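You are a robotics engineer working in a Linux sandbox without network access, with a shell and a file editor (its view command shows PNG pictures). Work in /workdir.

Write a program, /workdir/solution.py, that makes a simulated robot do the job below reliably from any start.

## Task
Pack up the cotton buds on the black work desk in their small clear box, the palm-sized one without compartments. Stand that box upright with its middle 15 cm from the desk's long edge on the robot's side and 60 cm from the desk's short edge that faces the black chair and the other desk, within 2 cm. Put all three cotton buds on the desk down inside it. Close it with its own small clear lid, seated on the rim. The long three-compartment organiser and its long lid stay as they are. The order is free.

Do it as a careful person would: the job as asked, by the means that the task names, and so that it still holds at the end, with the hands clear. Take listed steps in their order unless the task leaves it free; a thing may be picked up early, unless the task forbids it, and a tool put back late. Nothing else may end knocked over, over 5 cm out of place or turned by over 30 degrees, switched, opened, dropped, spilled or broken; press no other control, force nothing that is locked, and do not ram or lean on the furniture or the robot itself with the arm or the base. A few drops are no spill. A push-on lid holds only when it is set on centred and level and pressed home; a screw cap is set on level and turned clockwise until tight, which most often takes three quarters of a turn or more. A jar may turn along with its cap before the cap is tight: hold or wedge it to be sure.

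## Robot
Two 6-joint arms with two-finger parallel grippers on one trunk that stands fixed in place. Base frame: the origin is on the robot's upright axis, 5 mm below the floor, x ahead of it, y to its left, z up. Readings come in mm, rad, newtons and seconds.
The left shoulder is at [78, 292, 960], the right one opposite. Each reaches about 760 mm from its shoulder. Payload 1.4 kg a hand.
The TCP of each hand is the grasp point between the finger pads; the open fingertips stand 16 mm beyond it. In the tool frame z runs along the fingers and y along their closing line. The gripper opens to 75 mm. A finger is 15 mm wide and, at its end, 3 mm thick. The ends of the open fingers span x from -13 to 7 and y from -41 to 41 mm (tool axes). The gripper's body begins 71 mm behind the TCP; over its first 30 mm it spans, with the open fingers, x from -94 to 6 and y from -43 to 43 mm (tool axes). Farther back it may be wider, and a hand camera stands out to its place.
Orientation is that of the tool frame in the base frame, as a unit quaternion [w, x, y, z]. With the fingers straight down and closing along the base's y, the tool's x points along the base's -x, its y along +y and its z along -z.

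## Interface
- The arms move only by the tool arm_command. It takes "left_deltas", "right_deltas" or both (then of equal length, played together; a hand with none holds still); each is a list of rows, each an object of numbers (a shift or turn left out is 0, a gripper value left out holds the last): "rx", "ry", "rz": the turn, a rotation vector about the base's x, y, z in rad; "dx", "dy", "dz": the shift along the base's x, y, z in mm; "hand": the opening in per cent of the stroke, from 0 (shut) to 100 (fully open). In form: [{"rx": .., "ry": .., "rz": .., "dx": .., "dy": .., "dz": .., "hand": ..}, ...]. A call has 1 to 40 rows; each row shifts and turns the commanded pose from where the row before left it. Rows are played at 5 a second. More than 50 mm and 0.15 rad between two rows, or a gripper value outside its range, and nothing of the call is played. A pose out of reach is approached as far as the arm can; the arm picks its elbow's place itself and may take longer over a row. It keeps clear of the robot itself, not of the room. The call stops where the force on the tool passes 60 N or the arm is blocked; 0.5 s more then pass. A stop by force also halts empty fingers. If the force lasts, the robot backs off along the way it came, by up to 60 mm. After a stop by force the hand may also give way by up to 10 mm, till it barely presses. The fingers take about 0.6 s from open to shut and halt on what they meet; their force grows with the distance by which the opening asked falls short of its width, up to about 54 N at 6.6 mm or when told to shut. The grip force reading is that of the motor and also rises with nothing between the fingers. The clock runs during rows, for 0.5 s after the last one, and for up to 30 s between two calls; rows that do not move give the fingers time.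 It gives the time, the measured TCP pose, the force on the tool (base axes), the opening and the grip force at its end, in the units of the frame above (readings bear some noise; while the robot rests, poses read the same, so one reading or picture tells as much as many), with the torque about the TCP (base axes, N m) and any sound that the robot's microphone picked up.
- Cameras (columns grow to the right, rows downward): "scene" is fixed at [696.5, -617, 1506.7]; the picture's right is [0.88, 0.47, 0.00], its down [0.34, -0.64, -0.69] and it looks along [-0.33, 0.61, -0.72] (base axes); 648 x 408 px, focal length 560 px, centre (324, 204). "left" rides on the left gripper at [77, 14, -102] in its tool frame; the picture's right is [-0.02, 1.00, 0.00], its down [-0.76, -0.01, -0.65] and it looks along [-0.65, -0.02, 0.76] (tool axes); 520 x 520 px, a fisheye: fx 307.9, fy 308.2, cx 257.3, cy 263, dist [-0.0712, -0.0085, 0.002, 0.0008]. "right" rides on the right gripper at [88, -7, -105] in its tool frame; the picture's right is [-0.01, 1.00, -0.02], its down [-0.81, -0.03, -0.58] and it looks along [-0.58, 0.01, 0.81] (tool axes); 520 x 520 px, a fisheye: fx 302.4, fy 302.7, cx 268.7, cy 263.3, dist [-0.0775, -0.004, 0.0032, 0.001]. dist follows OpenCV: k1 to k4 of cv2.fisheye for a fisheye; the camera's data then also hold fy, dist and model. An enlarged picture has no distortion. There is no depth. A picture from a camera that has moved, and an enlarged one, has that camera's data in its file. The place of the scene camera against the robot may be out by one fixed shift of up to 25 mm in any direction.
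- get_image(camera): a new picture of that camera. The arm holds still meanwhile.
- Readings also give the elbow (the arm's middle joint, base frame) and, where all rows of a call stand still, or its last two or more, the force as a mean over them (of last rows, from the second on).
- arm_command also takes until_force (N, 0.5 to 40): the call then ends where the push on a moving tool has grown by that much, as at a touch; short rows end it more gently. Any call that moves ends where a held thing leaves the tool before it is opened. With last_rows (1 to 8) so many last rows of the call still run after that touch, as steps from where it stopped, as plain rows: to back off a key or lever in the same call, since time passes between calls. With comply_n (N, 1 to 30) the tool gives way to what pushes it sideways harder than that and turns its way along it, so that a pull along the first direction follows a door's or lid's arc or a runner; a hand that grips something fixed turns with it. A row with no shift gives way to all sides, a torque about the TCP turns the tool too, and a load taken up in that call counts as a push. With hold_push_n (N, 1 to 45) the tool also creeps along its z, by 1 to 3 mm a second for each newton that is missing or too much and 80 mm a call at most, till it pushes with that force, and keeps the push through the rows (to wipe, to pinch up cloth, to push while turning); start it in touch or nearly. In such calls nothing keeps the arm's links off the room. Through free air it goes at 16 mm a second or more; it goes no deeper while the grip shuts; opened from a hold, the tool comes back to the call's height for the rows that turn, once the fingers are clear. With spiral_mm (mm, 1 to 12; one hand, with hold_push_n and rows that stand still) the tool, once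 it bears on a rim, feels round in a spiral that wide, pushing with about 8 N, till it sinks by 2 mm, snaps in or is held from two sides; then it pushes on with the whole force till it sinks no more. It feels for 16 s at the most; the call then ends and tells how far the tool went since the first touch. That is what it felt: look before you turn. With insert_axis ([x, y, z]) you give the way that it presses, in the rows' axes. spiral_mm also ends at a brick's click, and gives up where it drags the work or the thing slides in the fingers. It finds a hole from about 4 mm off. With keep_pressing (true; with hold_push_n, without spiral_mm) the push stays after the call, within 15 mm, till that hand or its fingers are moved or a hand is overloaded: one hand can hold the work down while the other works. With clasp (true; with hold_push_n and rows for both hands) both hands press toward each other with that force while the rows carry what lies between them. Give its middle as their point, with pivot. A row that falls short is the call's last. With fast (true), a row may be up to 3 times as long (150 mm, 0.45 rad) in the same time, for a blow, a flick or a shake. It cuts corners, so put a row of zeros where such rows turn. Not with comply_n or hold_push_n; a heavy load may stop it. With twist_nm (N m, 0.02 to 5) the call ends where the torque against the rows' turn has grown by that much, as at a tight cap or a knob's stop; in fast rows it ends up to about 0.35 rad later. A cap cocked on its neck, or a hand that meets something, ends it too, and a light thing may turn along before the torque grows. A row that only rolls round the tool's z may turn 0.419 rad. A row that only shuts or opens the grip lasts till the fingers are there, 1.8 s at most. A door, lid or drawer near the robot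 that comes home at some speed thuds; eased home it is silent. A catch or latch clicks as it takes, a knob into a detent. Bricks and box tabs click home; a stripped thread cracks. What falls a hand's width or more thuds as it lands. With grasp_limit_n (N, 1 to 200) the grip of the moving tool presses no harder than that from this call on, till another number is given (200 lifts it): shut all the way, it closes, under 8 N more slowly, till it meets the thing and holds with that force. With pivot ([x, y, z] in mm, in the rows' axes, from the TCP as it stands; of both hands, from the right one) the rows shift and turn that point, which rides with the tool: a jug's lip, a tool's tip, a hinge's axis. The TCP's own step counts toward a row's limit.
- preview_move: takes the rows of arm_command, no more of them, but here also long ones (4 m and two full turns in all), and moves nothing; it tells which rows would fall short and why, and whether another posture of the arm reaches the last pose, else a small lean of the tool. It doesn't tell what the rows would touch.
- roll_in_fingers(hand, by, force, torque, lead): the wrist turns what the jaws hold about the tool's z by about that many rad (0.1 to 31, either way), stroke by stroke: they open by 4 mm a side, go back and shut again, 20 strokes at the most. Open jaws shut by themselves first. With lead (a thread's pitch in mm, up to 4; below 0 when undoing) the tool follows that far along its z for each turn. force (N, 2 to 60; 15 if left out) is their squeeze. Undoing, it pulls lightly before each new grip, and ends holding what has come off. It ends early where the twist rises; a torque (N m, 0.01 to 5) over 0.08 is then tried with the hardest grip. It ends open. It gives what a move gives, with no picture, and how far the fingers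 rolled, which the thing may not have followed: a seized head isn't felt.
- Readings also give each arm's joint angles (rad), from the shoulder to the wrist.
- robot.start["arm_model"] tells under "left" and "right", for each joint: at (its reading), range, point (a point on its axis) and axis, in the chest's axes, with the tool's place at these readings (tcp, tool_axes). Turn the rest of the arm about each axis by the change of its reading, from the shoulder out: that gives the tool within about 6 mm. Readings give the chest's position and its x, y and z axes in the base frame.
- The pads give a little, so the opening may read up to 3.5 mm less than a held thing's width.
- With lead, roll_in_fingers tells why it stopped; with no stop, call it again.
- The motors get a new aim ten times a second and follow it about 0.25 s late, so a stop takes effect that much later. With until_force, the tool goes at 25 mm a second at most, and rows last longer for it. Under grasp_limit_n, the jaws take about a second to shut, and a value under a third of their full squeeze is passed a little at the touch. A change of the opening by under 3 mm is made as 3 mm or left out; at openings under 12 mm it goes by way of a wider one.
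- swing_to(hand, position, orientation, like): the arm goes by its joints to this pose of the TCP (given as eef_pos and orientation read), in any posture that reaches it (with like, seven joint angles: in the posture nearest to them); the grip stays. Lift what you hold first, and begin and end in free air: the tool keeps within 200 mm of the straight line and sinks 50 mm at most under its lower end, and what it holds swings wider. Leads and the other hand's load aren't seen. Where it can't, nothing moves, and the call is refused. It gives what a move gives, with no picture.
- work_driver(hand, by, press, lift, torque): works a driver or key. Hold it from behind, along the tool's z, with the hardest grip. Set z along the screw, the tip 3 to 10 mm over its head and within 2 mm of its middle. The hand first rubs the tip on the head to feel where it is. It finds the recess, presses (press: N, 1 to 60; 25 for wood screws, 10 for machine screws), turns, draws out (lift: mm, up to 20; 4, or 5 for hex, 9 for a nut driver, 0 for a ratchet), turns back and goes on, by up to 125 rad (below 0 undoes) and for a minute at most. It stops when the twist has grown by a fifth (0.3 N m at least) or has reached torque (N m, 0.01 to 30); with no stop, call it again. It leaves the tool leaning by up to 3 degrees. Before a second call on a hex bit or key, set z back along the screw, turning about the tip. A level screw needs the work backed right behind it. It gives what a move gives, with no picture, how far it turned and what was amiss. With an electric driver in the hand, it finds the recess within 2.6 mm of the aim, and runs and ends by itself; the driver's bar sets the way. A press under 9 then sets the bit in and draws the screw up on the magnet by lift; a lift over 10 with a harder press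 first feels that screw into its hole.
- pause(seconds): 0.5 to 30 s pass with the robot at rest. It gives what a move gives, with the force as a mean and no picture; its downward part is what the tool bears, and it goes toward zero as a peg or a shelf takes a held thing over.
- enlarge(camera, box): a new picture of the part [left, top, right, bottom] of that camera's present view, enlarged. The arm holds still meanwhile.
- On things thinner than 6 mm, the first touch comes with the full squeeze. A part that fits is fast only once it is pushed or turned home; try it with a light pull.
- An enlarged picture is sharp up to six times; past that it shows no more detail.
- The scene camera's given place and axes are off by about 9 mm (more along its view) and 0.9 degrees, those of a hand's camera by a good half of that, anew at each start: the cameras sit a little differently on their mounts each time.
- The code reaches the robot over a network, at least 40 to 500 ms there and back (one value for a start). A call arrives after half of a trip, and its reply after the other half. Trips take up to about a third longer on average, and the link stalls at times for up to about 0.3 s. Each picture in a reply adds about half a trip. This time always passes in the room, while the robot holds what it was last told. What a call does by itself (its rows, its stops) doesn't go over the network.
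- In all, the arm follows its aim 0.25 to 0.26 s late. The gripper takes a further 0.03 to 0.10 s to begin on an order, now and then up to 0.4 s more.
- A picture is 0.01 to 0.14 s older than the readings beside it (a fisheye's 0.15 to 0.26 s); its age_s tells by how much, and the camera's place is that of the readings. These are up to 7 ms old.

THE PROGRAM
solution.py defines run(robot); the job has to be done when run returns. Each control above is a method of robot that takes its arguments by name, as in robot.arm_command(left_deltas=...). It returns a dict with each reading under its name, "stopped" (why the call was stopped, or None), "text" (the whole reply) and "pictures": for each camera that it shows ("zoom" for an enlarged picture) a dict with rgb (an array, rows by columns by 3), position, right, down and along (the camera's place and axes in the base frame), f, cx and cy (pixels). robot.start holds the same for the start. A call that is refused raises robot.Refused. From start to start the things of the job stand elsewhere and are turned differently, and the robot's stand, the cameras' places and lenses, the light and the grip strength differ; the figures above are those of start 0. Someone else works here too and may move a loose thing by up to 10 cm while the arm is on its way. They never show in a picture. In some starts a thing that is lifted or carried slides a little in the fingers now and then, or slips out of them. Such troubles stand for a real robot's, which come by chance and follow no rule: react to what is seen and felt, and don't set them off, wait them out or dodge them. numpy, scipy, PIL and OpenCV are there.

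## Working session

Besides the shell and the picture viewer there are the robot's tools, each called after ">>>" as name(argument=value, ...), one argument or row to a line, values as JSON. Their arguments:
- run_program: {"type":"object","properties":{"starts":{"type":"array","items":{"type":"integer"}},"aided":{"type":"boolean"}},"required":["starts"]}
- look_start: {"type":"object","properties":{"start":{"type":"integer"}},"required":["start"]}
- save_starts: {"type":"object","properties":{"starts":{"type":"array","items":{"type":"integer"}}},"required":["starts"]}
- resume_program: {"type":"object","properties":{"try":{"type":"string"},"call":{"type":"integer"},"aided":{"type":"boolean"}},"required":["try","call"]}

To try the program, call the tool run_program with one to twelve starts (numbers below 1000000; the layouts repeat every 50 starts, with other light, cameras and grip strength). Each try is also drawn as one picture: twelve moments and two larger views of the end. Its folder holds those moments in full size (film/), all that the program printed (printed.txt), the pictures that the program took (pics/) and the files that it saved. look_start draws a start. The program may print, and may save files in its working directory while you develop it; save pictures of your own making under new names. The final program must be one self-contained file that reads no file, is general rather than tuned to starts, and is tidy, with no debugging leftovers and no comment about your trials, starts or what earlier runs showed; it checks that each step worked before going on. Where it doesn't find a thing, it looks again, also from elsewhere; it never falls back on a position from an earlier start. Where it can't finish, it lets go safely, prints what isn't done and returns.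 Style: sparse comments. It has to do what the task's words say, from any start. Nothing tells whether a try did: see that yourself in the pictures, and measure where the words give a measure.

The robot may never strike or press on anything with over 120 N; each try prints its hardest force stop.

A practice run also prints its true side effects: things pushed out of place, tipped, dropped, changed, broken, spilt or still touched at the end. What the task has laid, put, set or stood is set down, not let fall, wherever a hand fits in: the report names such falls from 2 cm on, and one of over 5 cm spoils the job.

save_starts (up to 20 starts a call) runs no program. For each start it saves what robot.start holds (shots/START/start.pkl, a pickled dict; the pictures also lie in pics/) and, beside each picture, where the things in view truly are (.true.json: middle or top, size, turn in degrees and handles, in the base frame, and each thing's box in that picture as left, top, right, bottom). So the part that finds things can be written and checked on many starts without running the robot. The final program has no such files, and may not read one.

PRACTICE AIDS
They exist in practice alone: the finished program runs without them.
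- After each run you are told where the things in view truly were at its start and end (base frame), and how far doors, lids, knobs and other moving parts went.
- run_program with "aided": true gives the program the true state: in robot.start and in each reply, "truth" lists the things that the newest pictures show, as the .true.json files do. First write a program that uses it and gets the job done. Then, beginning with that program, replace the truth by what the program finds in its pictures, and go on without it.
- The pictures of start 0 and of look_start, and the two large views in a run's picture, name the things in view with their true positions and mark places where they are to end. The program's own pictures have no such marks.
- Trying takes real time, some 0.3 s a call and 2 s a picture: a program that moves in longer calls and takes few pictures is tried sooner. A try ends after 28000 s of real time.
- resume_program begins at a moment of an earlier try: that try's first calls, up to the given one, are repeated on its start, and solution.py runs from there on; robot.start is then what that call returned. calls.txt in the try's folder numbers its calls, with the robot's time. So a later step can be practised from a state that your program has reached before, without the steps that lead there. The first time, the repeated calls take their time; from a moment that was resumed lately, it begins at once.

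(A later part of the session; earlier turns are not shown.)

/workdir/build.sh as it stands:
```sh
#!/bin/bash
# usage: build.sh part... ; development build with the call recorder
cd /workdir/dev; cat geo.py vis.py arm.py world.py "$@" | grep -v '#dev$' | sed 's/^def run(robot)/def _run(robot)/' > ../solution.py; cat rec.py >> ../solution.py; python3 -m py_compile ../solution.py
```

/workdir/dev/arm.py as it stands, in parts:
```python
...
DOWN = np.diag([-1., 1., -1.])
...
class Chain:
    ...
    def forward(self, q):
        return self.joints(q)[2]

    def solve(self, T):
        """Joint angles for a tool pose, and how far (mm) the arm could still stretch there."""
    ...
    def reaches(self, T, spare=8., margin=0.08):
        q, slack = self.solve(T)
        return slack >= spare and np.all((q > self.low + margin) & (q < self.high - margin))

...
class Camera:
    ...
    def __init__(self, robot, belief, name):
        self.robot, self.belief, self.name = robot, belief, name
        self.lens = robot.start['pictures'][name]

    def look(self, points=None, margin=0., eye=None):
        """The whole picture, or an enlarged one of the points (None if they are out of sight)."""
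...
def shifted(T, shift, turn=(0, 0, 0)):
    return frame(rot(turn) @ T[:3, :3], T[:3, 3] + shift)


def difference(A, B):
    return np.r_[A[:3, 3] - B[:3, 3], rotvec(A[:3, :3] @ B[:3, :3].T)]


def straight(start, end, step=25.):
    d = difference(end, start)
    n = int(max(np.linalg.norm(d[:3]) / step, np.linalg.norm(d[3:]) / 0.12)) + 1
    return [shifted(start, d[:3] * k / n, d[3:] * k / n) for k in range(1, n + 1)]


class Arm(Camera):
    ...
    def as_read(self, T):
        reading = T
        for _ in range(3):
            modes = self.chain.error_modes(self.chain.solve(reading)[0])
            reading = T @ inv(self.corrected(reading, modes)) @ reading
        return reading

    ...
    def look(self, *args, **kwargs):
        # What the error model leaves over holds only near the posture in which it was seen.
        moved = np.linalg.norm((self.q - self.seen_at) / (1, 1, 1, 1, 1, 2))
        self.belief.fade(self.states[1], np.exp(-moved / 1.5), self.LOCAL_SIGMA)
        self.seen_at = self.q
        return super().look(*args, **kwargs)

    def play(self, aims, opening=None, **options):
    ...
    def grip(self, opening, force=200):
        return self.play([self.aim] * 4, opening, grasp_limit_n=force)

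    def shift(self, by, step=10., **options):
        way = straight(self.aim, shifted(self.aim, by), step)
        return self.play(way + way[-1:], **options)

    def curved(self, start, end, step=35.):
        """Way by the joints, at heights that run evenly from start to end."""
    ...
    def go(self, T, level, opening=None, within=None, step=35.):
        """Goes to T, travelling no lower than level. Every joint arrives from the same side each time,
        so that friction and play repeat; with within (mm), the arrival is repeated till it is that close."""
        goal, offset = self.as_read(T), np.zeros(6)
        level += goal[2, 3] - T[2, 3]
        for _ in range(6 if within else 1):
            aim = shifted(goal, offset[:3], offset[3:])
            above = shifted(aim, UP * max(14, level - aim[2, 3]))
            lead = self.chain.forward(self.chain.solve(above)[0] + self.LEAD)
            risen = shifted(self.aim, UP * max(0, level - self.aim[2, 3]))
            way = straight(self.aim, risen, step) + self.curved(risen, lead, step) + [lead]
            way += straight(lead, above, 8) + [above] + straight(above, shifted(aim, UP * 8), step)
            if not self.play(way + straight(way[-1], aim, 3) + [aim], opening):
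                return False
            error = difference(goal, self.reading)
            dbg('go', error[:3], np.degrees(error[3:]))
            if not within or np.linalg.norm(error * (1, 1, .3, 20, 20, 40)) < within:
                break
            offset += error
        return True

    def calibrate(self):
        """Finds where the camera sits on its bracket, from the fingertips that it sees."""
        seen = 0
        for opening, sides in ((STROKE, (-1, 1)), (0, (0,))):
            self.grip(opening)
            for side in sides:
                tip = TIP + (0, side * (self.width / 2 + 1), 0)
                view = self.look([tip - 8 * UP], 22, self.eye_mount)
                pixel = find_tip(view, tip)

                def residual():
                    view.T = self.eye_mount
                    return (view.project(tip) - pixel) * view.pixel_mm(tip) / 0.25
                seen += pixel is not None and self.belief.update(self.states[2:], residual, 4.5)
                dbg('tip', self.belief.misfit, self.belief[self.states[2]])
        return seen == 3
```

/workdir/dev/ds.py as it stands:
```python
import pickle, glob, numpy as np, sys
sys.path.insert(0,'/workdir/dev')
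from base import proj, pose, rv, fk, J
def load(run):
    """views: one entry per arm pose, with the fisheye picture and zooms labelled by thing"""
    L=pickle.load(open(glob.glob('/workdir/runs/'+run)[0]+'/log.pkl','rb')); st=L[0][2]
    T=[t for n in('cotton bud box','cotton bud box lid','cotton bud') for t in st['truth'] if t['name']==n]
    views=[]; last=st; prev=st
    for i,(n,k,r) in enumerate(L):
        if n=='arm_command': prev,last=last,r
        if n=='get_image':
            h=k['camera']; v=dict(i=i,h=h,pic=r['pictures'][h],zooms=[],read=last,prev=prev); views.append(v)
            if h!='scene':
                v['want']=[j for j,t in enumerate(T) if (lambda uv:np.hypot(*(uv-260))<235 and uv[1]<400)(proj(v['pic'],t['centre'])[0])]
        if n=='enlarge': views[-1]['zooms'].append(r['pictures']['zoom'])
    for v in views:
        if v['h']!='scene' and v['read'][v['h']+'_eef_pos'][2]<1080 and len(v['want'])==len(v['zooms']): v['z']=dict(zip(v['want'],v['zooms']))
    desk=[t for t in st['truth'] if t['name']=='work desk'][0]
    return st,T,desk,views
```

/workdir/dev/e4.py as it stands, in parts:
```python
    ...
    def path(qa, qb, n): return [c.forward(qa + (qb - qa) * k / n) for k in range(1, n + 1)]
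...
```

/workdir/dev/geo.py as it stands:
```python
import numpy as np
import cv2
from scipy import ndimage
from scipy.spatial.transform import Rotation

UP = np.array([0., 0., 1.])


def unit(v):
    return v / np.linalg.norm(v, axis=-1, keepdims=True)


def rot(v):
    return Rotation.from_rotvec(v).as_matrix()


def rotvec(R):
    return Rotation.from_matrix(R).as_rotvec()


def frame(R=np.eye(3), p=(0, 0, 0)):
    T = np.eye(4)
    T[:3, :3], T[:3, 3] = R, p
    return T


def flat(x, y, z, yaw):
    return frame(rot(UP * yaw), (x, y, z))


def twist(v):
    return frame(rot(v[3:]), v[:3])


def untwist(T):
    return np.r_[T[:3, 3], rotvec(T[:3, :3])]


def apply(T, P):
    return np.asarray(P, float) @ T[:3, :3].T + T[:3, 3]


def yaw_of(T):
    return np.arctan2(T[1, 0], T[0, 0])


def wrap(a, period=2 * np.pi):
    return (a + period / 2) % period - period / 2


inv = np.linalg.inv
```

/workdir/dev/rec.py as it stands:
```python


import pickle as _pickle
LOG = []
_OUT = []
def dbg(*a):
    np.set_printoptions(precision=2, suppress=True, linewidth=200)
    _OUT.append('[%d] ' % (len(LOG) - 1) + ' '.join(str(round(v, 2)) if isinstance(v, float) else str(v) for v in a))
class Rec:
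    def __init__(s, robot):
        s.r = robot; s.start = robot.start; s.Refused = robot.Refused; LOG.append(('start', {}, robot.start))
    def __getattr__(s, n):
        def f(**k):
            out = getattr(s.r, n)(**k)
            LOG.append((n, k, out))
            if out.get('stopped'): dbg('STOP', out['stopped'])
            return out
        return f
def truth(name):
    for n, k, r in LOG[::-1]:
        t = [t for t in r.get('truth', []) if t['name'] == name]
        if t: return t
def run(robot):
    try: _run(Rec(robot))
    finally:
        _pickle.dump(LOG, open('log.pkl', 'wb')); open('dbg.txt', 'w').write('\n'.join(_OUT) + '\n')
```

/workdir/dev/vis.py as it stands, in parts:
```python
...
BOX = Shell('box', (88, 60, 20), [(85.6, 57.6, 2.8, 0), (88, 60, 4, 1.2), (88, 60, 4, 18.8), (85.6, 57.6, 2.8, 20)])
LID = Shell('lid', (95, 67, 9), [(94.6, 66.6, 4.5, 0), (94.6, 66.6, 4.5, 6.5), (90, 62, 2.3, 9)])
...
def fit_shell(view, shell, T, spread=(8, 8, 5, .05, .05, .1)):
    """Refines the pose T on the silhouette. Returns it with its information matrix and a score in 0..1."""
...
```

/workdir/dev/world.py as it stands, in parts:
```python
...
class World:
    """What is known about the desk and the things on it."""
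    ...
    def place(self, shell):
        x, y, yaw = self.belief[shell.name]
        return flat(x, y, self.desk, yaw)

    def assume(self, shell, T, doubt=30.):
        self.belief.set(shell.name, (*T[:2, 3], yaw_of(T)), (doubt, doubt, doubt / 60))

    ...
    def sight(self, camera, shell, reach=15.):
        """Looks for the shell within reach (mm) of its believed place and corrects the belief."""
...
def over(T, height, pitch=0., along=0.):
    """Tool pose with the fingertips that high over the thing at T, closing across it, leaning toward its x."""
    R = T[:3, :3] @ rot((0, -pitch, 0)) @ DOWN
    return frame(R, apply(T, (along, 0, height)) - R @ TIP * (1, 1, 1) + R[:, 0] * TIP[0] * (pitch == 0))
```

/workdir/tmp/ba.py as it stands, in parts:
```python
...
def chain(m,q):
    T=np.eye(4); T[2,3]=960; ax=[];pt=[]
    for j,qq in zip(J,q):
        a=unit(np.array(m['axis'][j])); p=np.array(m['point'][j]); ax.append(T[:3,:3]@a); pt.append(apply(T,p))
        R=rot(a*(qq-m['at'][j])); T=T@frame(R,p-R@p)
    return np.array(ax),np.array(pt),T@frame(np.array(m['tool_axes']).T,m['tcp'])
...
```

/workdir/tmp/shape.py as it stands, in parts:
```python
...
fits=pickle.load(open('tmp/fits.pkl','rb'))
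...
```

View /workdir/tmp/a.png

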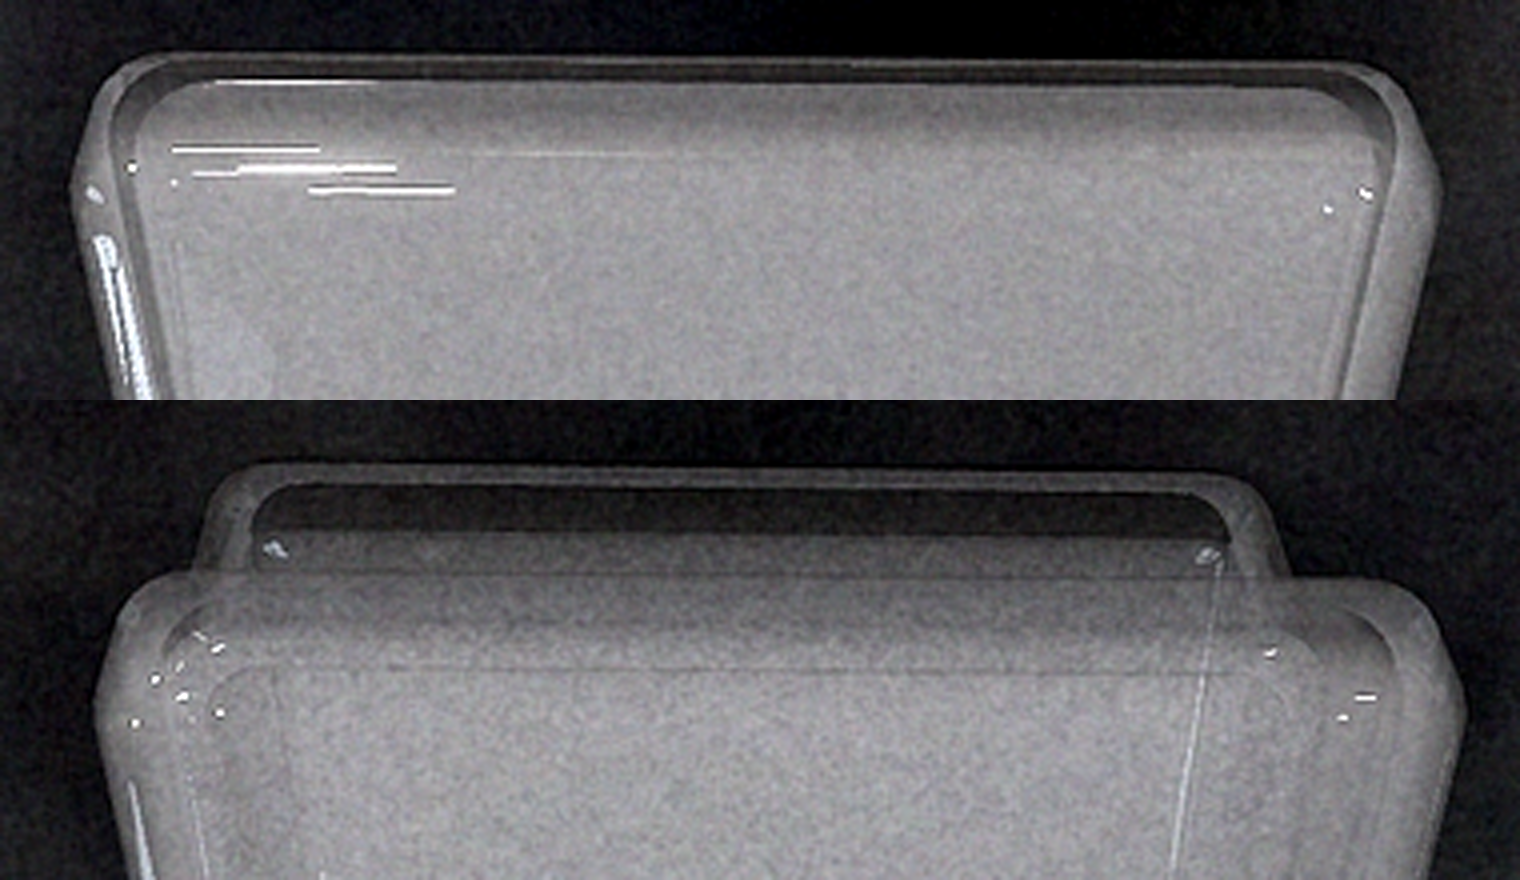

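```bash
cd /workdir && cat tmp/shape.py; cat tmp/f1.py; python3 -c "
import pickle
F=pickle.load(open('tmp/fits.pkl','rb')); print(type(F),len(F)); k=list(F)[0]; print(k if not isinstance(F,dict) else (k,F[k]))" | cut -c1-600
```

```text
import sys,time; sys.path.insert(0,'dev')
from ds import *
from vis import *
np.set_printoptions(precision=2,suppress=True,linewidth=220)
fits=pickle.load(open('tmp/fits.pkl','rb'))
data={0:[],1:[]}
for s in(0,1,3,11):
    st,T,desk,views=load(f'006_start{s}')
    for v in views:
        for j in(0,1):
            f=fits.get((s,v['i'],j))
            if f is None or f[0]<.72: continue
            z=v['z'][j]; V=View(z,camera_frame(z)); sh=(BOX,LID)[j]
            if np.linalg.norm(V.eye-f[1][:3,3])>(300,400)[j]: continue
            Tf,info,sc=fit_shell(V,sh,f[1]); X,t,n=outline(sh,Tf,V.eye,1.); ss,ev,seen=edge_evidence(V,X,t,n,1.5)
            off=(ev**4@ss)/(np.sum(ev**4,1)+1e-12); ok=(ev.max(1)>.5)&seen
            data[j].append((V.eye,Tf,(X+n*off[:,None])[ok]))
def dist(pts,T,eye,E):
    P=apply(T,pts); w=unit(P.mean(0)-eye); u=unit(np.cross(w,T[:3,0])); B=np.c_[u,np.cross(w,u),w]
    a=(P-eye)@B; b=(E-eye)@B; A=a[:,:2]/a[:,2:]; Bq=b[:,:2]/b[:,2:]
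    H=A[cv2.convexHull(np.float32(A*1e3),returnPoints=False)[:,0]]; e=unit(np.roll(H,-1,0)-H); n=np.c_[e[:,1],-e[:,0]]; n*=np.sign(np.sum(n*(H-H.mean(0)),1))[:,None]
    return (Bq@n.T-np.sum(n*H,1)).max(1)*b[:,2]
def box(p): return [(88-p[0]-2*p[4],60-p[1]-2*p[4],p[2]-p[4],0),(88-p[0],60-p[1],p[2],p[4]),(88,60+p[6],p[3],20-p[5]),(88-2*p[5],60+p[6]-2*p[5],p[3]-p[5],20)]
def lid(p): return [(95-2*p[4],67+p[6]-2*p[4],p[2]-p[4],0),(95,67+p[6],p[2],p[4]),(95-p[0],67+p[6]-p[1],p[3],9-p[5]),(95-p[0]-2*p[5],67+p[6]-p[1]-2*p[5],p[3]-p[5],9)]
for j,fn in((0,box),(1,lid)):
    D=data[j]; p=np.array([0,0,4,4,.6,.6,0.]); p0=p.copy(); Ts=[d[1] for d in D]
    mk=lambda p:np.vstack([ring(*r) for r in fn(p)])
    for it in range(12):
        Hs=np.eye(7)/1.5**2; g=-(p-p0)/1.5**2; keep=[]; allr=[]
        for k,(eye,_,E) in enumerate(D):
            r=dist(mk(p),Ts[k],eye,E); allr+=list(r); w=1/(1+(r/.15)**2)/.5**2
            Jp=np.array([(dist(mk(p+d),Ts[k],eye,E)-r)/.01 for d in np.eye(7)*.01]).T
            sc=np.array([.01]*3+[1e-4]*3); Jt=np.array([(dist(mk(p),Ts[k]@twist(d),eye,E)-r)/e for d,e in zip(np.diag(sc),sc)]).T
            A=np.linalg.inv(Jt.T@(Jt*w[:,None])+np.diag([1e-3]*3+[10]*3)); Bm=Jt.T@(Jp*w[:,None]); gt=-Jt.T@(w*r)
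            Hs+=Jp.T@(Jp*w[:,None])-Bm.T@A@Bm; g+=-Jp.T@(w*r)-Bm.T@A@gt; keep.append((A,Bm,gt))
        dp=np.linalg.solve(Hs,g); p=p+dp; p[4:6]=np.maximum(p[4:6],.05)
        Ts=[T@twist(A@(gt-Bm@dp)) for T,(A,Bm,gt) in zip(Ts,keep)]
        if it in(0,5,11): print(j,len(D),p,'sd',np.sqrt(np.diag(inv(Hs))),'med',np.median(np.abs(allr)).round(3),np.percentile(np.abs(allr),90).round(3))
    print(np.array(fn(p)))
import sys,time; sys.path.insert(0,'dev')
from ds import *
from vis import *
np.set_printoptions(precision=2,suppress=True,linewidth=200)
def draw(v,shell,T,txt,size=280):
    X,n,off,sup,seen=fit_shell.dbg
    uv=v.project(X); lo=uv.min(0); hi=uv.max(0); c=(lo+hi)/2; h=(hi-lo).max()*.6; k=size/2/h
    M=np.array([[k,0,size/2-k*c[0]],[0,k,size/2-k*c[1]]])
    im=cv2.warpAffine(np.uint8(np.clip((v.rgb[:,:,::-1]/255)**.7*300,0,255)),M,(size,size))
    for p,s in list(zip(uv,sup))[::2]: cv2.circle(im,tuple(np.int32((M@[*p,1])*16)),10,(0,int(255*min(1,s*1.5)),int(255*(1-min(1,s*1.5)))),-1,cv2.LINE_AA,4)
    cv2.putText(im,txt,(3,14),0,.45,(0,255,255),1); return im
if __name__=='__main__':
  ims=[]; out={}
  for s in (0,1,3,11):
    st,T,desk,views=load(f'006_start{s}'); zd=desk['top'][2]
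    for v in views:
        for j,shell in((0,BOX),(1,LID)):
            if j not in v.get('z',{}): continue
            z=v['z'][j]; V=View(z,camera_frame(z)); c=np.array(T[j]['centre']); t0=time.time()
            m=Map(V,zd,c[:2]-120,c[:2]+120,2.)
            cand=[(a,b) for a,b in match_shell(m,shell,5) if np.linalg.norm(b[:2,3]-c[:2])<45]
            if not cand: print(s,v['i'],shell.name,'none'); continue
            t1=time.time(); Tf,info,sc=fit_shell(V,shell,cand[0][1])
            e=untwist(inv(flat(c[0],c[1],zd,np.radians(T[j]['yaw'])))@Tf); e[3:]=np.degrees(e[3:])
            out[s,v['i'],j]=(Tf,info,sc)
            dist=np.linalg.norm(V.eye-c)
            ims.append((j,dist,draw(V,shell,Tf,'%d %d d%.0f m%.2f f%.2f'%(s,v['i'],dist,cand[0][0],sc),200)))
  print(t1-t0,time.time()-t1,len(ims))
  pickle.dump(out,open('tmp/fits.pkl','wb'))
  a=[i[2] for i in sorted([i for i in ims if i[0]==0],key=lambda i:i[1])][:64:4]+[i[2] for i in sorted([i for i in ims if i[0]==1],key=lambda i:i[1])][:48:3]
  while len(a)%8: a.append(a[0]*0)
  cv2.imwrite('tmp/a.png',np.vstack([np.hstack(a[i:i+8]) for i in range(0,len(a),8)]))
<class 'dict'> 271
((0, 27, 0), (np.float64(0.8157044533476944), array([[ 9.98612099e-01, -1.80364422e-02,  4.94829508e-02,
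         4.71046979e+02],
       [ 1.83902258e-02,  9.99808412e-01, -6.70362894e-03,
        -1.28989743e+02],
       [-4.93525609e-02,  7.60432761e-03,  9.98752471e-01,
         7.46768214e+02],
       [ 0.00000000e+00,  0.00000000e+00,  0.00000000e+00,
         1.00000000e+00]]), array([[ 8.05307646e+01,  1.11171449e+01,  3.80896290e+01,
        -1.65349135e+02,  3.18666276e+02,  2.09174712e+02],
       [ 1.11171449e+01,  1.15723904e+02, -4.29356765e+01,
        -6.53321051e+02,  2.19568823e+02,  5.29526396e+02],
       [ 3.80896290e+01, -4.29356765e+01,  4.95895901e+01,
         5.41366428e+01, -3.51589427e+02, -5.42196882e+01],
       [-1.65349135e+02, -6.53321051e+02,  5.41366428e+01,
         1.38447687e+04,  1.36815695e+03, -1.04285095e+04],
       [ 3.18666276e+02,  2.19568823e+02, -3.51589427e+02,
         1.36815695e+03,  4.00164047e+04,  2.44499455e+04],
       [ 2.09174712e+02,  5.29526396e+02, -5.42196882e+01,
        -1.04285095e+04,  2.44499455e+04,  8.16494482e+04]])))
```

```bash
cd /workdir && python3 - <<'E'
s=open('dev/arm.py').read()
a=s.index("        goal, offset = self.as_read(T), np.zeros(6)"); b=s.index("    def calibrate")
s=s[:a]+'''        goal = self.as_read(T)
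        level += goal[2, 3] - T[2, 3]
        above = shifted(goal, UP * max(14, level - goal[2, 3]))
        lead = self.chain.forward(self.chain.solve(above)[0] + self.LEAD)
        for _ in range(6 if within else 1):
            risen = shifted(self.aim, UP * max(0, level - self.aim[2, 3]))
            way = straight(self.aim, risen, step) + self.curved(risen, lead, step) + [lead]
            way += straight(lead, above, 8) + [above] + straight(above, shifted(goal, UP * 8), step)
            if not self.play(way + straight(way[-1], goal, 3) + [goal], opening):
                return False
            self.aim = self.reading
            error = difference(goal, self.reading)
            dbg('go', error[:3], np.degrees(error[3:]))
            if not within or np.linalg.norm(error * (1, 1, .3, 20, 20, 40)) < within:
                break
        return True

'''+s[b:]
open('dev/arm.py','w').write(s)
E
cat > dev/x.py <<'E'
def tpose(name, k=0):
    t = truth(name)[k]
    return flat(*t['centre'][:2], t['foot_top_z'][0], np.radians(t['yaw']))
def show(*names):
    for n in names or ('cotton bud box', 'cotton bud box lid'):
        for t in truth(n): dbg('TRUE', n[7:], t['centre'], t['yaw'], t['tilt'], t['foot_top_z'])
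def bearing(arm, P): return np.arctan2(*(P[:2] - arm.chain.base)[::-1])
def facing(arm, T):
    b = bearing(arm, T[:3, 3]); return flat(*T[:3, 3], b + wrap(yaw_of(T) - b, np.pi))
E
cat > dev/e6.py <<'E'
def run(robot):
    w = World(robot); L, R = w.arms
    for a in (R,):
        a.go(frame(rot([0, -1.1, 0]) @ DOWN, (480, a.side * 330, 1100)), 950)
        dbg(a.calibrate())
    L.go(frame(DOWN, (250, 450, 1000)), 950)
    w.assume(BOX, tpose('cotton bud box')); w.assume(LID, tpose('cotton bud box lid'))
    B = facing(R, w.place(BOX))
    for yaw, h in ((0, 200), (1.2, 110), (-1.0, 110), (0, 70)):
        R.go(over(B @ flat(0, 0, 0, yaw), h), 850, 75)
        w.sight(R, BOX, 30 if h > 150 else 15)
        if h > 150: w.sight(R, LID, 30)
    Ld = w.place(LID); b = bearing(R, Ld[:3, 3]); C = flat(*Ld[:3, 3], b)
    R.go(over(C, 9 + 10, .5), 820, 20, within=2)
    R.shift(-16 * UP, 2)
    R.shift(np.array([470, -270, 0]) - C[:3, 3] * (1, 1, 0), 8); R.shift(40 * UP); R.look(); R.look()
    w.assume(LID, tpose('cotton bud box lid'))
    C = facing(R, w.place(LID))
    R.go(over(C, 120), 850, 75); w.sight(R, LID, 30)
    C = flat(*w.place(LID)[:3, 3], 0)
    for yaw, h, p, back in ((0, 30, 0, 0), (1.5, 40, 0, 0), (-1.4, 40, 0, 0), (.7, 50, 0, -20), (-.7, 50, 0, -20), (0, 30, .5, -30), (1.2, 30, .5, -40), (-1.2, 30, .5, -40), (-.5, 30, .6, -60)):
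        T = over(C @ flat(0, 0, 0, yaw), h, p, back)
        if R.chain.reaches(shifted(T, 30 * UP)):
            R.go(T, 810, 75); w.sight(R, LID, 10)
    C = facing(R, w.place(LID))
    R.go(over(C, 60), 800, 75); w.sight(R, LID)
    C = facing(R, w.place(LID))
    R.go(over(C, 16), 780, 75, within=1)
    R.shift(-15 * UP, 2); R.grip(0, 10); R.shift(35 * UP)
    v = R.look(apply(shifted(C, 28 * UP), LID.points), 15)
    S, info, sc = fit_shell(v, LID, R.pose @ inv(over(C, 1)) @ C); G = inv(R.pose) @ S
    dbg('held', sc, untwist(inv(S) @ shifted(C, 28 * UP))); show()
    B = facing(R, w.place(BOX))
    for dx, dy in ((0, 0), (0, -1), (0, 1), (1, 0), (-1, 0), (0, -2), (0, 0)):
        R.go(B @ flat(dx, dy, 25, 0) @ inv(G), 790, within=.5)
        R.look(np.vstack([apply(R.pose @ G, LID.points), apply(B, BOX.points)]), 6)
        R.shift(-16 * UP, 2); e = untwist(inv(B) @ R.pose @ G); dbg('TRY', dx, dy, e[:3], np.degrees(e[3:]), R.force)
        R.look(np.vstack([apply(R.pose @ G, LID.points), apply(B, BOX.points)]), 6); show()
        R.shift(25 * UP)
        R.go(B @ flat(50, 0, 60, 0) @ inv(G), 790); R.look(apply(B, BOX.points), 10); show()
    R.go(frame(DOWN, (400, -110, 900)), 850)
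    for T in (frame(rot([-1.0, 0, 0]) @ rot([0, 0, -1.57]) @ DOWN, (400, 30, 920)), frame(rot([-.7, 0, 0]) @ rot([0, 0, -1.57]) @ DOWN, (400, 10, 880))):
        if L.chain.reaches(T):
            L.go(T, 950, 75); L.look(); L.look(apply(R.pose @ G, LID.points), 25)
E
./build.sh x.py e6.py && echo ok
```

```text
ok
```

>>> run_program(
  starts=[1],
  aided=true,
)

```text
start 1: the program ran to its end; ended at 248 s after 122 calls; force stops 0; side effects: none; picture: runs/009_start1/film.png
truly, at the start (base frame, mm): cotton bud box middle [401.0, -124.0, 768.0], turned -3.0 degrees; work desk top [652.0, 47.0, 758.0], turned -91.0 degrees; cotton bud middle [428.0, 196.0, 760.0], turned -139.0 degrees; cotton bud middle [357.0, -3.0, 760.0], turned 64.0 degrees; cotton bud middle [586.0, 70.0, 760.0], turned 91.0 degrees; cotton bud box lid middle [582.0, -150.0, 763.0], turned 29.0 degrees; nail sticker sheet middle [658.0, -317.0, 759.0], its own corners [[635.0, -363.0, 758.0], [696.0, -352.0, 758.0], [681.0, -271.0, 758.0], [620.0, -283.0, 758.0]], 100% lying open; practice tile middle [559.0, 397.0, 763.0], turned -18.0 degrees
truly, at the end (base frame, mm): cotton bud box middle [400.0, -120.0, 768.0], turned -2.0 degrees; work desk top [652.0, 47.0, 758.0], turned -91.0 degrees; cotton bud middle [428.0, 196.0, 760.0], turned -139.0 degrees; cotton bud middle [357.0, -3.0, 760.0], turned 64.0 degrees; cotton bud middle [586.0, 70.0, 760.0], turned 91.0 degrees; cotton bud box lid middle [400.0, -120.0, 779.0], turned -2.0 degrees; pink bead pouch middle [731.0, -30.0, 761.0]; nail sticker sheet middle [658.0, -317.0, 759.0], its own corners [[635.0, -363.0, 758.0], [696.0, -352.0, 758.0], [681.0, -271.0, 758.0], [620.0, -283.0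, 758.0]], 100% lying open; silver stud pouch middle [737.0, -105.0, 761.0]; empty film wrapper middle [757.0, -164.0, 761.0], its own corners [[719.0, -150.0, 763.0], [719.0, -172.0, 758.0], [794.0, -178.0, 763.0], [796.0, -156.0, 759.0]], 87% lying open; black bead pouch middle [747.0, -255.0, 765.0]; pearl bead pouch middle [789.0, -228.0, 761.0]; clear box lid middle [800.0, 141.0, 764.0], turned -89.0 degrees
truly, parts that move: sixty second key slides from 0 (shut) to 2 (open) mm: -0 at the start, -0 to -0 on the way, -0 at the end; thirty second key slides from 0 (shut) to 2 (open) mm: -0 at the start, -0 to -0 on the way, -0 at the end
```

```bash
cd /workdir && grep -v " tip " runs/009_start1/dbg.txt | cut -c1-130
```

```text
[1] go [-0.4 -1.2  1.6] [ 0.   -0.51  0.  ]
[6] True
[7] go [-0.3  0.  -1. ] [ 0.   -0.46 -0.34]
[8] go [ 0.3  0.7 -2.1] [0.24 0.45 0.21]
[9] sight box 0.8 misfit 0.77 [ 403.86 -119.27   -4.48] 755.54
[10] sight lid 0.78 misfit 1.43 [ 581.05 -153.91   27.61] 755.25
[11] go [ 0.77 -0.62  0.99] [ 0.13 -0.17 -0.07]
[12] sight box 0.79 misfit 1.12 [ 399.29 -122.59   -3.42] 755.2
[13] go [-1.6  -0.33 -1.81] [ 0.23  0.52 -0.08]
[14] sight box 0.83 misfit 1.1 [ 400.07 -122.92   -2.42] 754.81
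[15] go [-0.53 -0.31 -3.14] [0.19 0.42 0.2 ]
[16] sight box 0.85 misfit 0.74 [ 400.27 -122.64   -2.27] 755.2
[17] go [-0.53  0.15 -3.46] [ 0.13  0.28 -0.12]
[23] go [ 0.97 -0.59  3.75] [ 0.55 -0.18  0.13]
[24] sight lid 0.76 misfit 0.36 [ 489.98 -257.5    28.24] 755.31
[25] go [-1.6   0.6  -1.81] [-0.18  0.31 -0.05]
[26] sight lid 0.76 misfit 0.62 [ 489.15 -257.5    28.1 ] 755.43
[27] go [ 0.61 -0.32  3.72] [0.97 0.25 0.23]
[28] sight lid 0.79 misfit 1.03 [ 489.16 -257.48   28.03] 755.59
[29] go [-0.85  0.61 -0.09] [ 0.63  1.28 -0.15]
[30] sight lid 0.72 misfit 1.97 [ 488.84 -257.46   27.74] 755.62
[31] go [ 0.42 -1.14 -1.13] [0.94 0.9  0.06]
[32] sight lid 0.79 misfit 0.47 [ 488.8  -257.36   27.73] 755.64
[33] go [1.02 0.75 4.42] [-0.64  0.36 -0.18]
[34] sight lid 0.73 misfit 0.88 [ 488.84 -257.28   27.78] 755.68
[35] go [-0.86 -0.5  -2.51] [0.01 0.19 0.22]
[36] sight lid 0.75 misfit 2.75 [ 488.85 -257.01   27.04] 755.81
[37] go [-0.14  1.45  0.21] [ 1.14  0.21 -0.17]
[38] sight lid 0.79 misfit 1.28 [ 489.01 -257.1    27.15] 755.99
[39] go [-0.12 -1.59 -1.78] [ 0.1   1.44 -0.24]
[40] sight lid 0.63 misfit 2.86 [ 489.32 -257.86   27.31] 756.43
[41] go [0.22 0.03 2.19] [ 0.33 -0.03  0.44]
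[42] no sight lid 0.49
[43] go [-0.16  0.31 -3.08] [ 0.55  0.69 -0.47]
[44] sight lid 0.75 misfit 0.69 [ 489.22 -257.72   27.37] 756.4
[45] go [-0.67 -0.76  0.47] [ 0.27 -0.46 -0.02]
[46] go [ 1.83 -0.16  4.07] [-0.23 -0.34  0.19]
[47] go [-0.07  0.24  0.27] [-0.05 -0.06 -0.28]
[51] held 0.69 [ 6.95 -1.6   7.76 -0.01 -0.03 -0.  ]
[51] TRUE bud box [401.0, -124.0, 768.0] -3.0 0 [758.0, 778.0]
[51] TRUE bud box lid [484.0, -260.0, 782.0] 28.0 2 [776.0, 788.0]
[52] go [-0.75  0.34 -2.32] [0.01 0.47 0.17]
[53] go [-0.65 -0.56 -0.92] [-0.45  0.26 -0.07]
[54] go [ 0.05 -0.56  0.58] [0.11 0.12 0.17]
[55] go [ 0.25  0.14 -0.12] [-0.02 -0.21  0.16]
[57] TRY 0 0 [ 0.1  -0.3  19.78] [ 0.14  0.11 -0.15] [0.  0.7 5.8]
[58] TRUE bud box [401.0, -124.0, 768.0] -3.0 0 [758.0, 778.0]
[58] TRUE bud box lid [401.0, -124.0, 781.0] -3.0 2 [775.0, 786.0]
[60] go [0.62 0.49 0.13] [0.04 0.29 0.04]
[61] TRUE bud box [450.0, -127.0, 807.0] -2.0 0 [797.0, 818.0]
[61] TRUE bud box lid [450.0, -127.0, 820.0] -3.0 2 [813.0, 826.0]
[62] go [ 1.05 -0.48  2.23] [ 0.07 -0.34 -0.09]
[63] go [-2.05  0.12 -1.87] [-0.13  0.36 -0.31]
[64] go [ 0.35 -0.08  0.13] [ 0.2  -0.12  0.03]
[66] TRY 0 -1 [ 0.07 -1.23 19.37] [-0.08  0.11 -0.02] [0.8 0.6 6.2]
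[67] TRUE bud box [401.0, -125.0, 768.0] -2.0 0 [758.0, 778.0]
[67] TRUE bud box lid [401.0, -125.0, 780.0] -3.0 2 [774.0, 786.0]
[69] go [0.2  1.13 0.16] [-0.11 -0.17  0.37]
[70] TRUE bud box [451.0, -128.0, 808.0] -3.0 0 [798.0, 818.0]
[70] TRUE bud box lid [451.0, -127.0, 820.0] -3.0 1 [814.0, 826.0]
[71] go [ 0.11 -0.8   0.46] [ 0.08 -0.1  -0.32]
[72] go [-0.39 -0.2   0.06] [0.09 0.12 0.25]
[74] TRY 0 1 [ 0.45  0.9  19.43] [-0.08 -0.01 -0.25] [0.5 0.1 7.2]
[75] TRUE bud box [401.0, -123.0, 768.0] -3.0 0 [758.0, 778.0]
[75] TRUE bud box lid [401.0, -123.0, 780.0] -3.0 2 [774.0, 786.0]
[77] go [0.44 0.8  0.38] [ 0.01 -0.05 -0.21]
[78] TRUE bud box [450.0, -127.0, 808.0] -2.0 0 [798.0, 818.0]
[78] TRUE bud box lid [450.0, -127.0, 820.0] -2.0 1 [814.0, 826.0]
[79] STOP stopped in row 11 (right hand): the held thing left the tool; the commanded pose is now the measured one
[81] TRY 1 0 [ 2.49  1.02 22.76] [ 0.39 -0.22 -0.13] [-2.  -0.7  3.3]
[82] TRUE bud box [400.0, -120.0, 768.0] -2.0 0 [758.0, 778.0]
[82] TRUE bud box lid [400.0, -120.0, 779.0] -2.0 1 [774.0, 785.0]
[84] go [-1.84 -1.72 -5.71] [-0.2   0.75  0.25]
[85] TRUE bud box [400.0, -120.0, 768.0] -2.0 0 [758.0, 778.0]
[85] TRUE bud box lid [400.0, -120.0, 779.0] -2.0 1 [774.0, 785.0]
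[86] go [ 1.2  -0.69  1.67] [ 0.42 -0.24 -0.32]
[87] go [-2.9   0.81 -0.43] [-0.48  0.37  0.01]
[88] go [1.3  0.21 0.57] [ 0.18 -0.35  0.13]
[89] go [ 0.1  -0.39  0.17] [0.09 0.23 0.02]
[91] TRY -1 0 [-1.21  0.46 22.1 ] [ 0.27 -0.11 -0.02] [-0.2  0.   8.1]
[92] TRUE bud box [400.0, -120.0, 768.0] -2.0 0 [758.0, 778.0]
[92] TRUE bud box lid [400.0, -120.0, 779.0] -2.0 1 [774.0, 785.0]
[94] go [-0.12  0.57 -1.01] [ 0.12 -0.06  0.02]
[95] TRUE bud box [400.0, -120.0, 768.0] -2.0 0 [758.0, 778.0]
[95] TRUE bud box lid [400.0, -120.0, 779.0] -2.0 1 [774.0, 785.0]
[96] go [0.62 0.12 1.96] [-0.16 -0.11 -0.1 ]
[97] go [-1.28 -0.48 -0.44] [-0.16  0.12  0.01]
[98] go [ 1.02 -0.58  0.16] [ 0.06 -0.12 -0.1 ]
[99] go [-0.78  0.32  0.36] [-0.04  0.12 -0.1 ]
[100] go [ 0.12 -0.08 -0.24] [-0.05  0.   -0.1 ]
[102] TRY 0 -2 [ 0.68 -1.48 22.11] [ 0.05 -0.11  0.1 ] [-0.1  0.9  7.9]
[103] TRUE bud box [400.0, -120.0, 768.0] -2.0 0 [758.0, 778.0]
[103] TRUE bud box lid [400.0, -120.0, 779.0] -2.0 1 [774.0, 785.0]
[105] go [ 0.18  0.87 -0.61] [0.12 0.28 0.48]
[106] TRUE bud box [400.0, -120.0, 768.0] -2.0 0 [758.0, 778.0]
[106] TRUE bud box lid [400.0, -120.0, 779.0] -2.0 1 [774.0, 785.0]
[107] go [-0.08 -0.66  1.68] [ 0.06 -0.34 -0.22]
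[108] go [-0.38 -0.46 -0.92] [-0.04  0.12  0.01]
[109] go [0.02 0.04 0.48] [0.07 0.11 0.24]
[111] TRY 0 0 [ 0.28  0.33 21.99] [ 0.16 -0.12 -0.24] [-0.3  1.5  7.8]
[112] TRUE bud box [400.0, -120.0, 768.0] -2.0 0 [758.0, 778.0]
[112] TRUE bud box lid [400.0, -120.0, 779.0] -2.0 1 [774.0, 785.0]
[114] go [ 0.89  0.67 -0.1 ] [ 0.11 -0.29 -0.33]
[115] TRUE bud box [400.0, -120.0, 768.0] -2.0 0 [758.0, 778.0]
[115] TRUE bud box lid [400.0, -120.0, 779.0] -2.0 1 [774.0, 785.0]
[116] go [1.22 0.16 6.07] [-0.02 -0.66 -0.19]
[117] go [-1.3  0.3 -5.1] [-0.07  0.43 -0.1 ]
[120] go [ 0.  -0.1 -0.7] [ 0.09 -0.03 -0.12]
```

```bash
cd /workdir; cat > tmp/txt.py <<'E'
import pickle,sys,glob
L=pickle.load(open(sorted(glob.glob('/workdir/runs/%s*'%sys.argv[1]))[0]+'/log.pkl','rb'))
for i,(n,k,r) in enumerate(L):
    if n in('arm_command','pause','swing_to'):
        ex=[l[:250] for l in r['text'].split('\n') if l and not l.startswith(('t:','left_','right_','chest','right joints','truth','left joints'))]
        if ex: print(i,ex)
E
python3 tmp/txt.py 009; python3 - <<'E'
import cv2,numpy as np,glob,pickle
ims=[]
a=cv2.imread('/workdir/start0/pics/000_scene.png')[268:286,330:600]
ims.append(cv2.resize(a,None,fx=5,fy=5,interpolation=cv2.INTER_CUBIC))
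L=pickle.load(open('/workdir/runs/009_start1/log.pkl','rb'))
r=[]
for i in (56,58,61,85,119,122):
    if i<len(L) and L[i][2].get('pictures'):
        p=list(L[i][2]['pictures'].values())[0]['rgb'][:,:,::-1]
        p=np.uint8((p/255.)**.7*255); p=cv2.resize(p,None,fx=450/max(p.shape),fy=450/max(p.shape)); p=cv2.copyMakeBorder(p,0,450-p.shape[0],0,450-p.shape[1],0); cv2.putText(p,str(i),(3,14),0,.5,(0,255,255),1); r.append(p)
while len(r)<6: r.append(r[0]*0)
cv2.imwrite('/workdir/tmp/a.png',np.vstack([ims[0],np.hstack(r[:3]),np.hstack(r[3:])]))
E
```

```text
79 ['stopped in row 11 (right hand): the held thing left the tool; the commanded pose is now the measured one']
```

View /workdir/tmp/a.png

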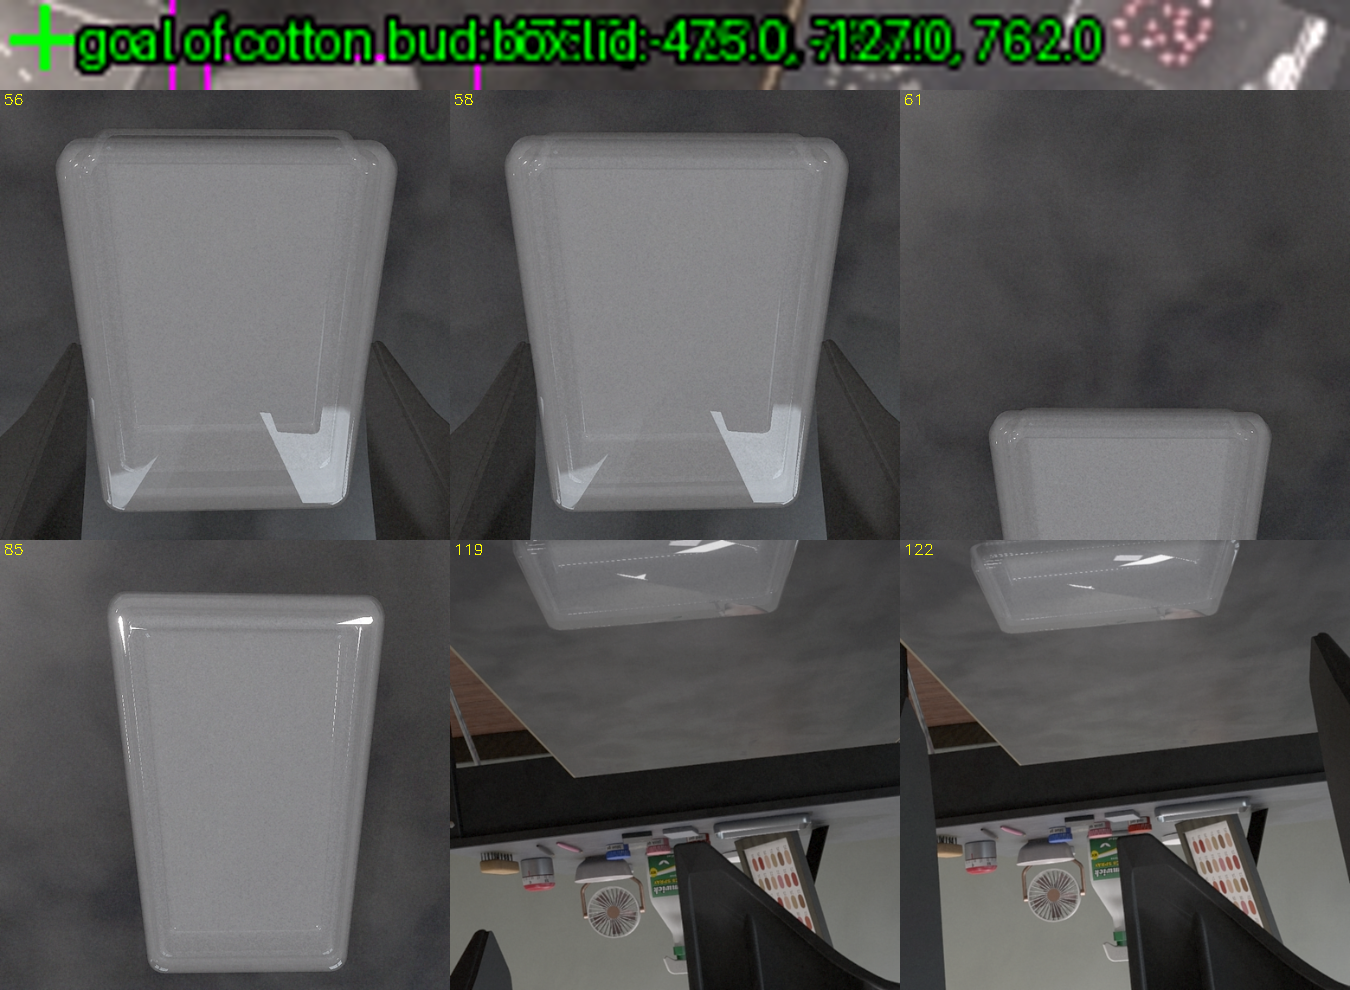

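```bash
cd /workdir && cat > dev/e7.py <<'E'
def run(robot):
    dbg(list(robot.start), list(robot.start['pictures']))
    import os; dbg(os.getcwd(), os.path.exists('/workdir/runs/009_start1/log.pkl'))
    p = np.array(robot.start['right_eef_pos'])
    def mv(to, **k):
        nonlocal p
        d = np.array(to) - p; n = int(np.linalg.norm(d) / k.pop('step', 15)) + 1
        r = robot.arm_command(right_deltas=[dict(dx=d[0] / n, dy=d[1] / n, dz=d[2] / n, hand=0)] * n + [{}] * 3, **k)
        p = np.array(to, float) if not r['stopped'] else np.array(r['right_eef_pos'])
        dbg(p, r['right_eef_pos'], r['right_mean force']); return r
    def see(): robot.get_image(camera='right'); show()
    mv((404, -117, p[2])); see()
    for z in (800, 790, 780, 770, 760, 750):
        mv((404, -117, z), step=4); see()
    mv((404, -117, 830)); see()
    for dx, dy in ((35, 0), (-35, 0), (0, 22), (0, -22)):
        mv((404 + dx, -117 + dy, 830)); mv((404 + dx, -117 + dy, 770), step=4); see(); mv((404 + dx, -117 + dy, 830)); see()
E
./build.sh x.py e7.py && echo ok
```

```text
ok
```

>>> resume_program(
  try="009_start1",
  call=85,
  aided=true,
)

```text
start 1: the program ran to its end; ended at 233 s after 36 calls; force stops 0; side effects: none; picture: runs/010_start1/film.png
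truly, at the start (base frame, mm): cotton bud box middle [401.0, -124.0, 768.0], turned -3.0 degrees; work desk top [652.0, 47.0, 758.0], turned -91.0 degrees; cotton bud middle [428.0, 196.0, 760.0], turned -139.0 degrees; cotton bud middle [357.0, -3.0, 760.0], turned 64.0 degrees; cotton bud middle [586.0, 70.0, 760.0], turned 91.0 degrees; cotton bud box lid middle [582.0, -150.0, 763.0], turned 29.0 degrees; nail sticker sheet middle [658.0, -317.0, 759.0], its own corners [[635.0, -363.0, 758.0], [696.0, -352.0, 758.0], [681.0, -271.0, 758.0], [620.0, -283.0, 758.0]], 100% lying open; practice tile middle [559.0, 397.0, 763.0], turned -18.0 degrees
truly, at the end (base frame, mm): cotton bud box middle [399.0, -120.0, 768.0], turned -2.0 degrees; work desk top [652.0, 47.0, 758.0], turned -91.0 degrees; cotton bud middle [428.0, 196.0, 760.0], turned -139.0 degrees; cotton bud middle [357.0, -3.0, 760.0], turned 64.0 degrees; cotton bud middle [586.0, 70.0, 760.0], turned 91.0 degrees; cotton bud box lid middle [399.0, -120.0, 778.0], turned -2.0 degrees; nail sticker sheet middle [658.0, -317.0, 759.0], its own corners [[635.0, -363.0, 758.0], [696.0, -352.0, 758.0], [681.0, -271.0, 758.0], [620.0, -283.0, 758.0]], 100% lying open; silver stud pouch middle [737.0, -105.0, 761.0]; pink bead pouch middle [731.0, -30.0, 761.0]; empty film wrapper middle [757.0, -164.0, 761.0], its own corners [[719.0, -150.0, 763.0], [719.0, -172.0, 758.0], [794.0, -178.0, 763.0], [796.0, -156.0, 759.0]], 87% lying open; black bead pouch middle [747.0, -255.0, 765.0]; practice tile middle [559.0, 397.0, 763.0], turned -18.0 degrees; sixty second key middle [616.0, 502.0, 848.0], slid to -0.0 (shut 0.0, open 2.0); pearl bead pouch middle [789.0, -228.0, 761.0]; thirty second key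 middle [617.0, 586.0, 848.0], slid to -0.0 (shut 0.0, open 2.0); gold stud pouch middle [778.0, -344.0, 762.0]
truly, parts that move: sixty second key slides from 0 (shut) to 2 (open) mm: -0 at the start, -0 to -0 on the way, -0 at the end; thirty second key slides from 0 (shut) to 2 (open) mm: -0 at the start, -0 to -0 on the way, -0 at the end
```

```bash
cd /workdir && ls runs | tail -2; grep -v "bud box \[" runs/010*/dbg.txt | cut -c1-400; python3 tmp/txt.py 010
```

```text
009_start1
010_start1
[0] ['stopped', 'text', 't', 'left_eef_pos', 'left_orientation', 'left_contact_force', 'left_wrist_torque', 'left_grip_width', 'left_gripper_force', 'left_joint angles', 'left_elbow', 'right_eef_pos', 'right_orientation', 'right_contact_force', 'right_wrist_torque', 'right_grip_width', 'right_gripper_force', 'right_joint angles', 'right_elbow', 'chest position', 'chest axes', '2.14 times; it has a
[0] /workdir/runs/010_start1 True
[1] [ 404.  -117.   843.2] [402.2, -120.4, 831.8] [6.04, 2.23, -0.74]
[2] TRUE bud box lid [400.0, -120.0, 779.0] -2.0 1 [774.0, 785.0]
[3] [ 404. -117.  800.] [406.0, -118.2, 800.2] [-0.79, -0.89, 2.78]
[4] TRUE bud box lid [400.0, -120.0, 779.0] -2.0 1 [774.0, 785.0]
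[5] [ 404. -117.  790.] [405.9, -118.2, 799.6] [0.33, -0.26, 6.82]
[6] TRUE bud box lid [400.0, -120.0, 779.0] -2.0 1 [774.0, 785.0]
[7] [ 404. -117.  780.] [406.2, -118.2, 797.3] [-1.73, -0.98, 10.5]
[8] TRUE bud box lid [400.0, -120.0, 778.0] -2.0 0 [773.0, 782.0]
[9] [ 404. -117.  770.] [406.3, -117.8, 796.8] [-0.18, -0.91, 15.05]
[10] TRUE bud box lid [400.0, -120.0, 778.0] -2.0 0 [773.0, 782.0]
[11] [ 404. -117.  760.] [406.1, -117.5, 795.8] [-1.52, -1.58, 19.12]
[12] TRUE bud box lid [400.0, -120.0, 778.0] -2.0 0 [773.0, 782.0]
[13] [ 404. -117.  750.] [406.2, -117.3, 795.1] [-2.13, -2.57, 23.53]
[14] TRUE bud box lid [400.0, -120.0, 778.0] -2.0 0 [773.0, 782.0]
[15] [ 404. -117.  830.] [398.1, -121.2, 816.5] [0.36, -0.55, -2.74]
[16] TRUE bud box lid [400.0, -120.0, 778.0] -2.0 0 [773.0, 782.0]
[17] [ 439. -117.  830.] [436.3, -116.0, 826.8] [-7.36, -2.24, -0.14]
[18] [ 439. -117.  770.] [439.5, -114.4, 796.7] [1.56, 0.51, 14.03]
[19] TRUE bud box lid [400.0, -120.0, 778.0] -2.0 0 [773.0, 782.0]
[20] [ 439. -117.  830.] [432.6, -117.6, 814.8] [0.92, 0.68, -2.52]
[21] TRUE bud box lid [400.0, -120.0, 778.0] -2.0 0 [773.0, 782.0]
[22] [ 369. -117.  830.] [366.7, -119.1, 820.2] [5.41, 1.78, -0.95]
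[23] [ 369. -117.  770.] [370.2, -116.8, 796.4] [-1.28, -2.07, 17.75]
[24] TRUE bud box lid [400.0, -120.0, 778.0] -2.0 0 [773.0, 782.0]
[25] [ 369. -117.  830.] [363.2, -120.5, 816.4] [0.14, -0.46, -2.77]
[26] TRUE bud box lid [400.0, -120.0, 778.0] -2.0 0 [773.0, 782.0]
[27] [404. -95. 830.] [402.9, -96.9, 825.2] [-5.4, -3.26, 0.0]
[28] [404. -95. 770.] [405.4, -94.7, 796.6] [0.0, -1.11, 15.06]
[29] TRUE bud box lid [400.0, -120.0, 778.0] -2.0 0 [773.0, 782.0]
[30] [404. -95. 830.] [398.5, -98.1, 813.9] [0.17, -0.44, -2.35]
[31] TRUE bud box lid [399.0, -120.0, 778.0] -2.0 0 [773.0, 782.0]
[32] [ 404. -139.  830.] [400.8, -138.6, 817.9] [4.96, 2.33, -1.44]
[33] [ 404. -139.  770.] [404.7, -137.0, 796.2] [-0.25, -0.12, 16.97]
[34] TRUE bud box lid [399.0, -120.0, 778.0] -2.0 0 [773.0, 782.0]
[35] [ 404. -139.  830.] [397.1, -140.5, 812.7] [-0.01, 0.42, -2.46]
[36] TRUE bud box lid [399.0, -120.0, 778.0] -2.0 0 [773.0, 782.0]
```

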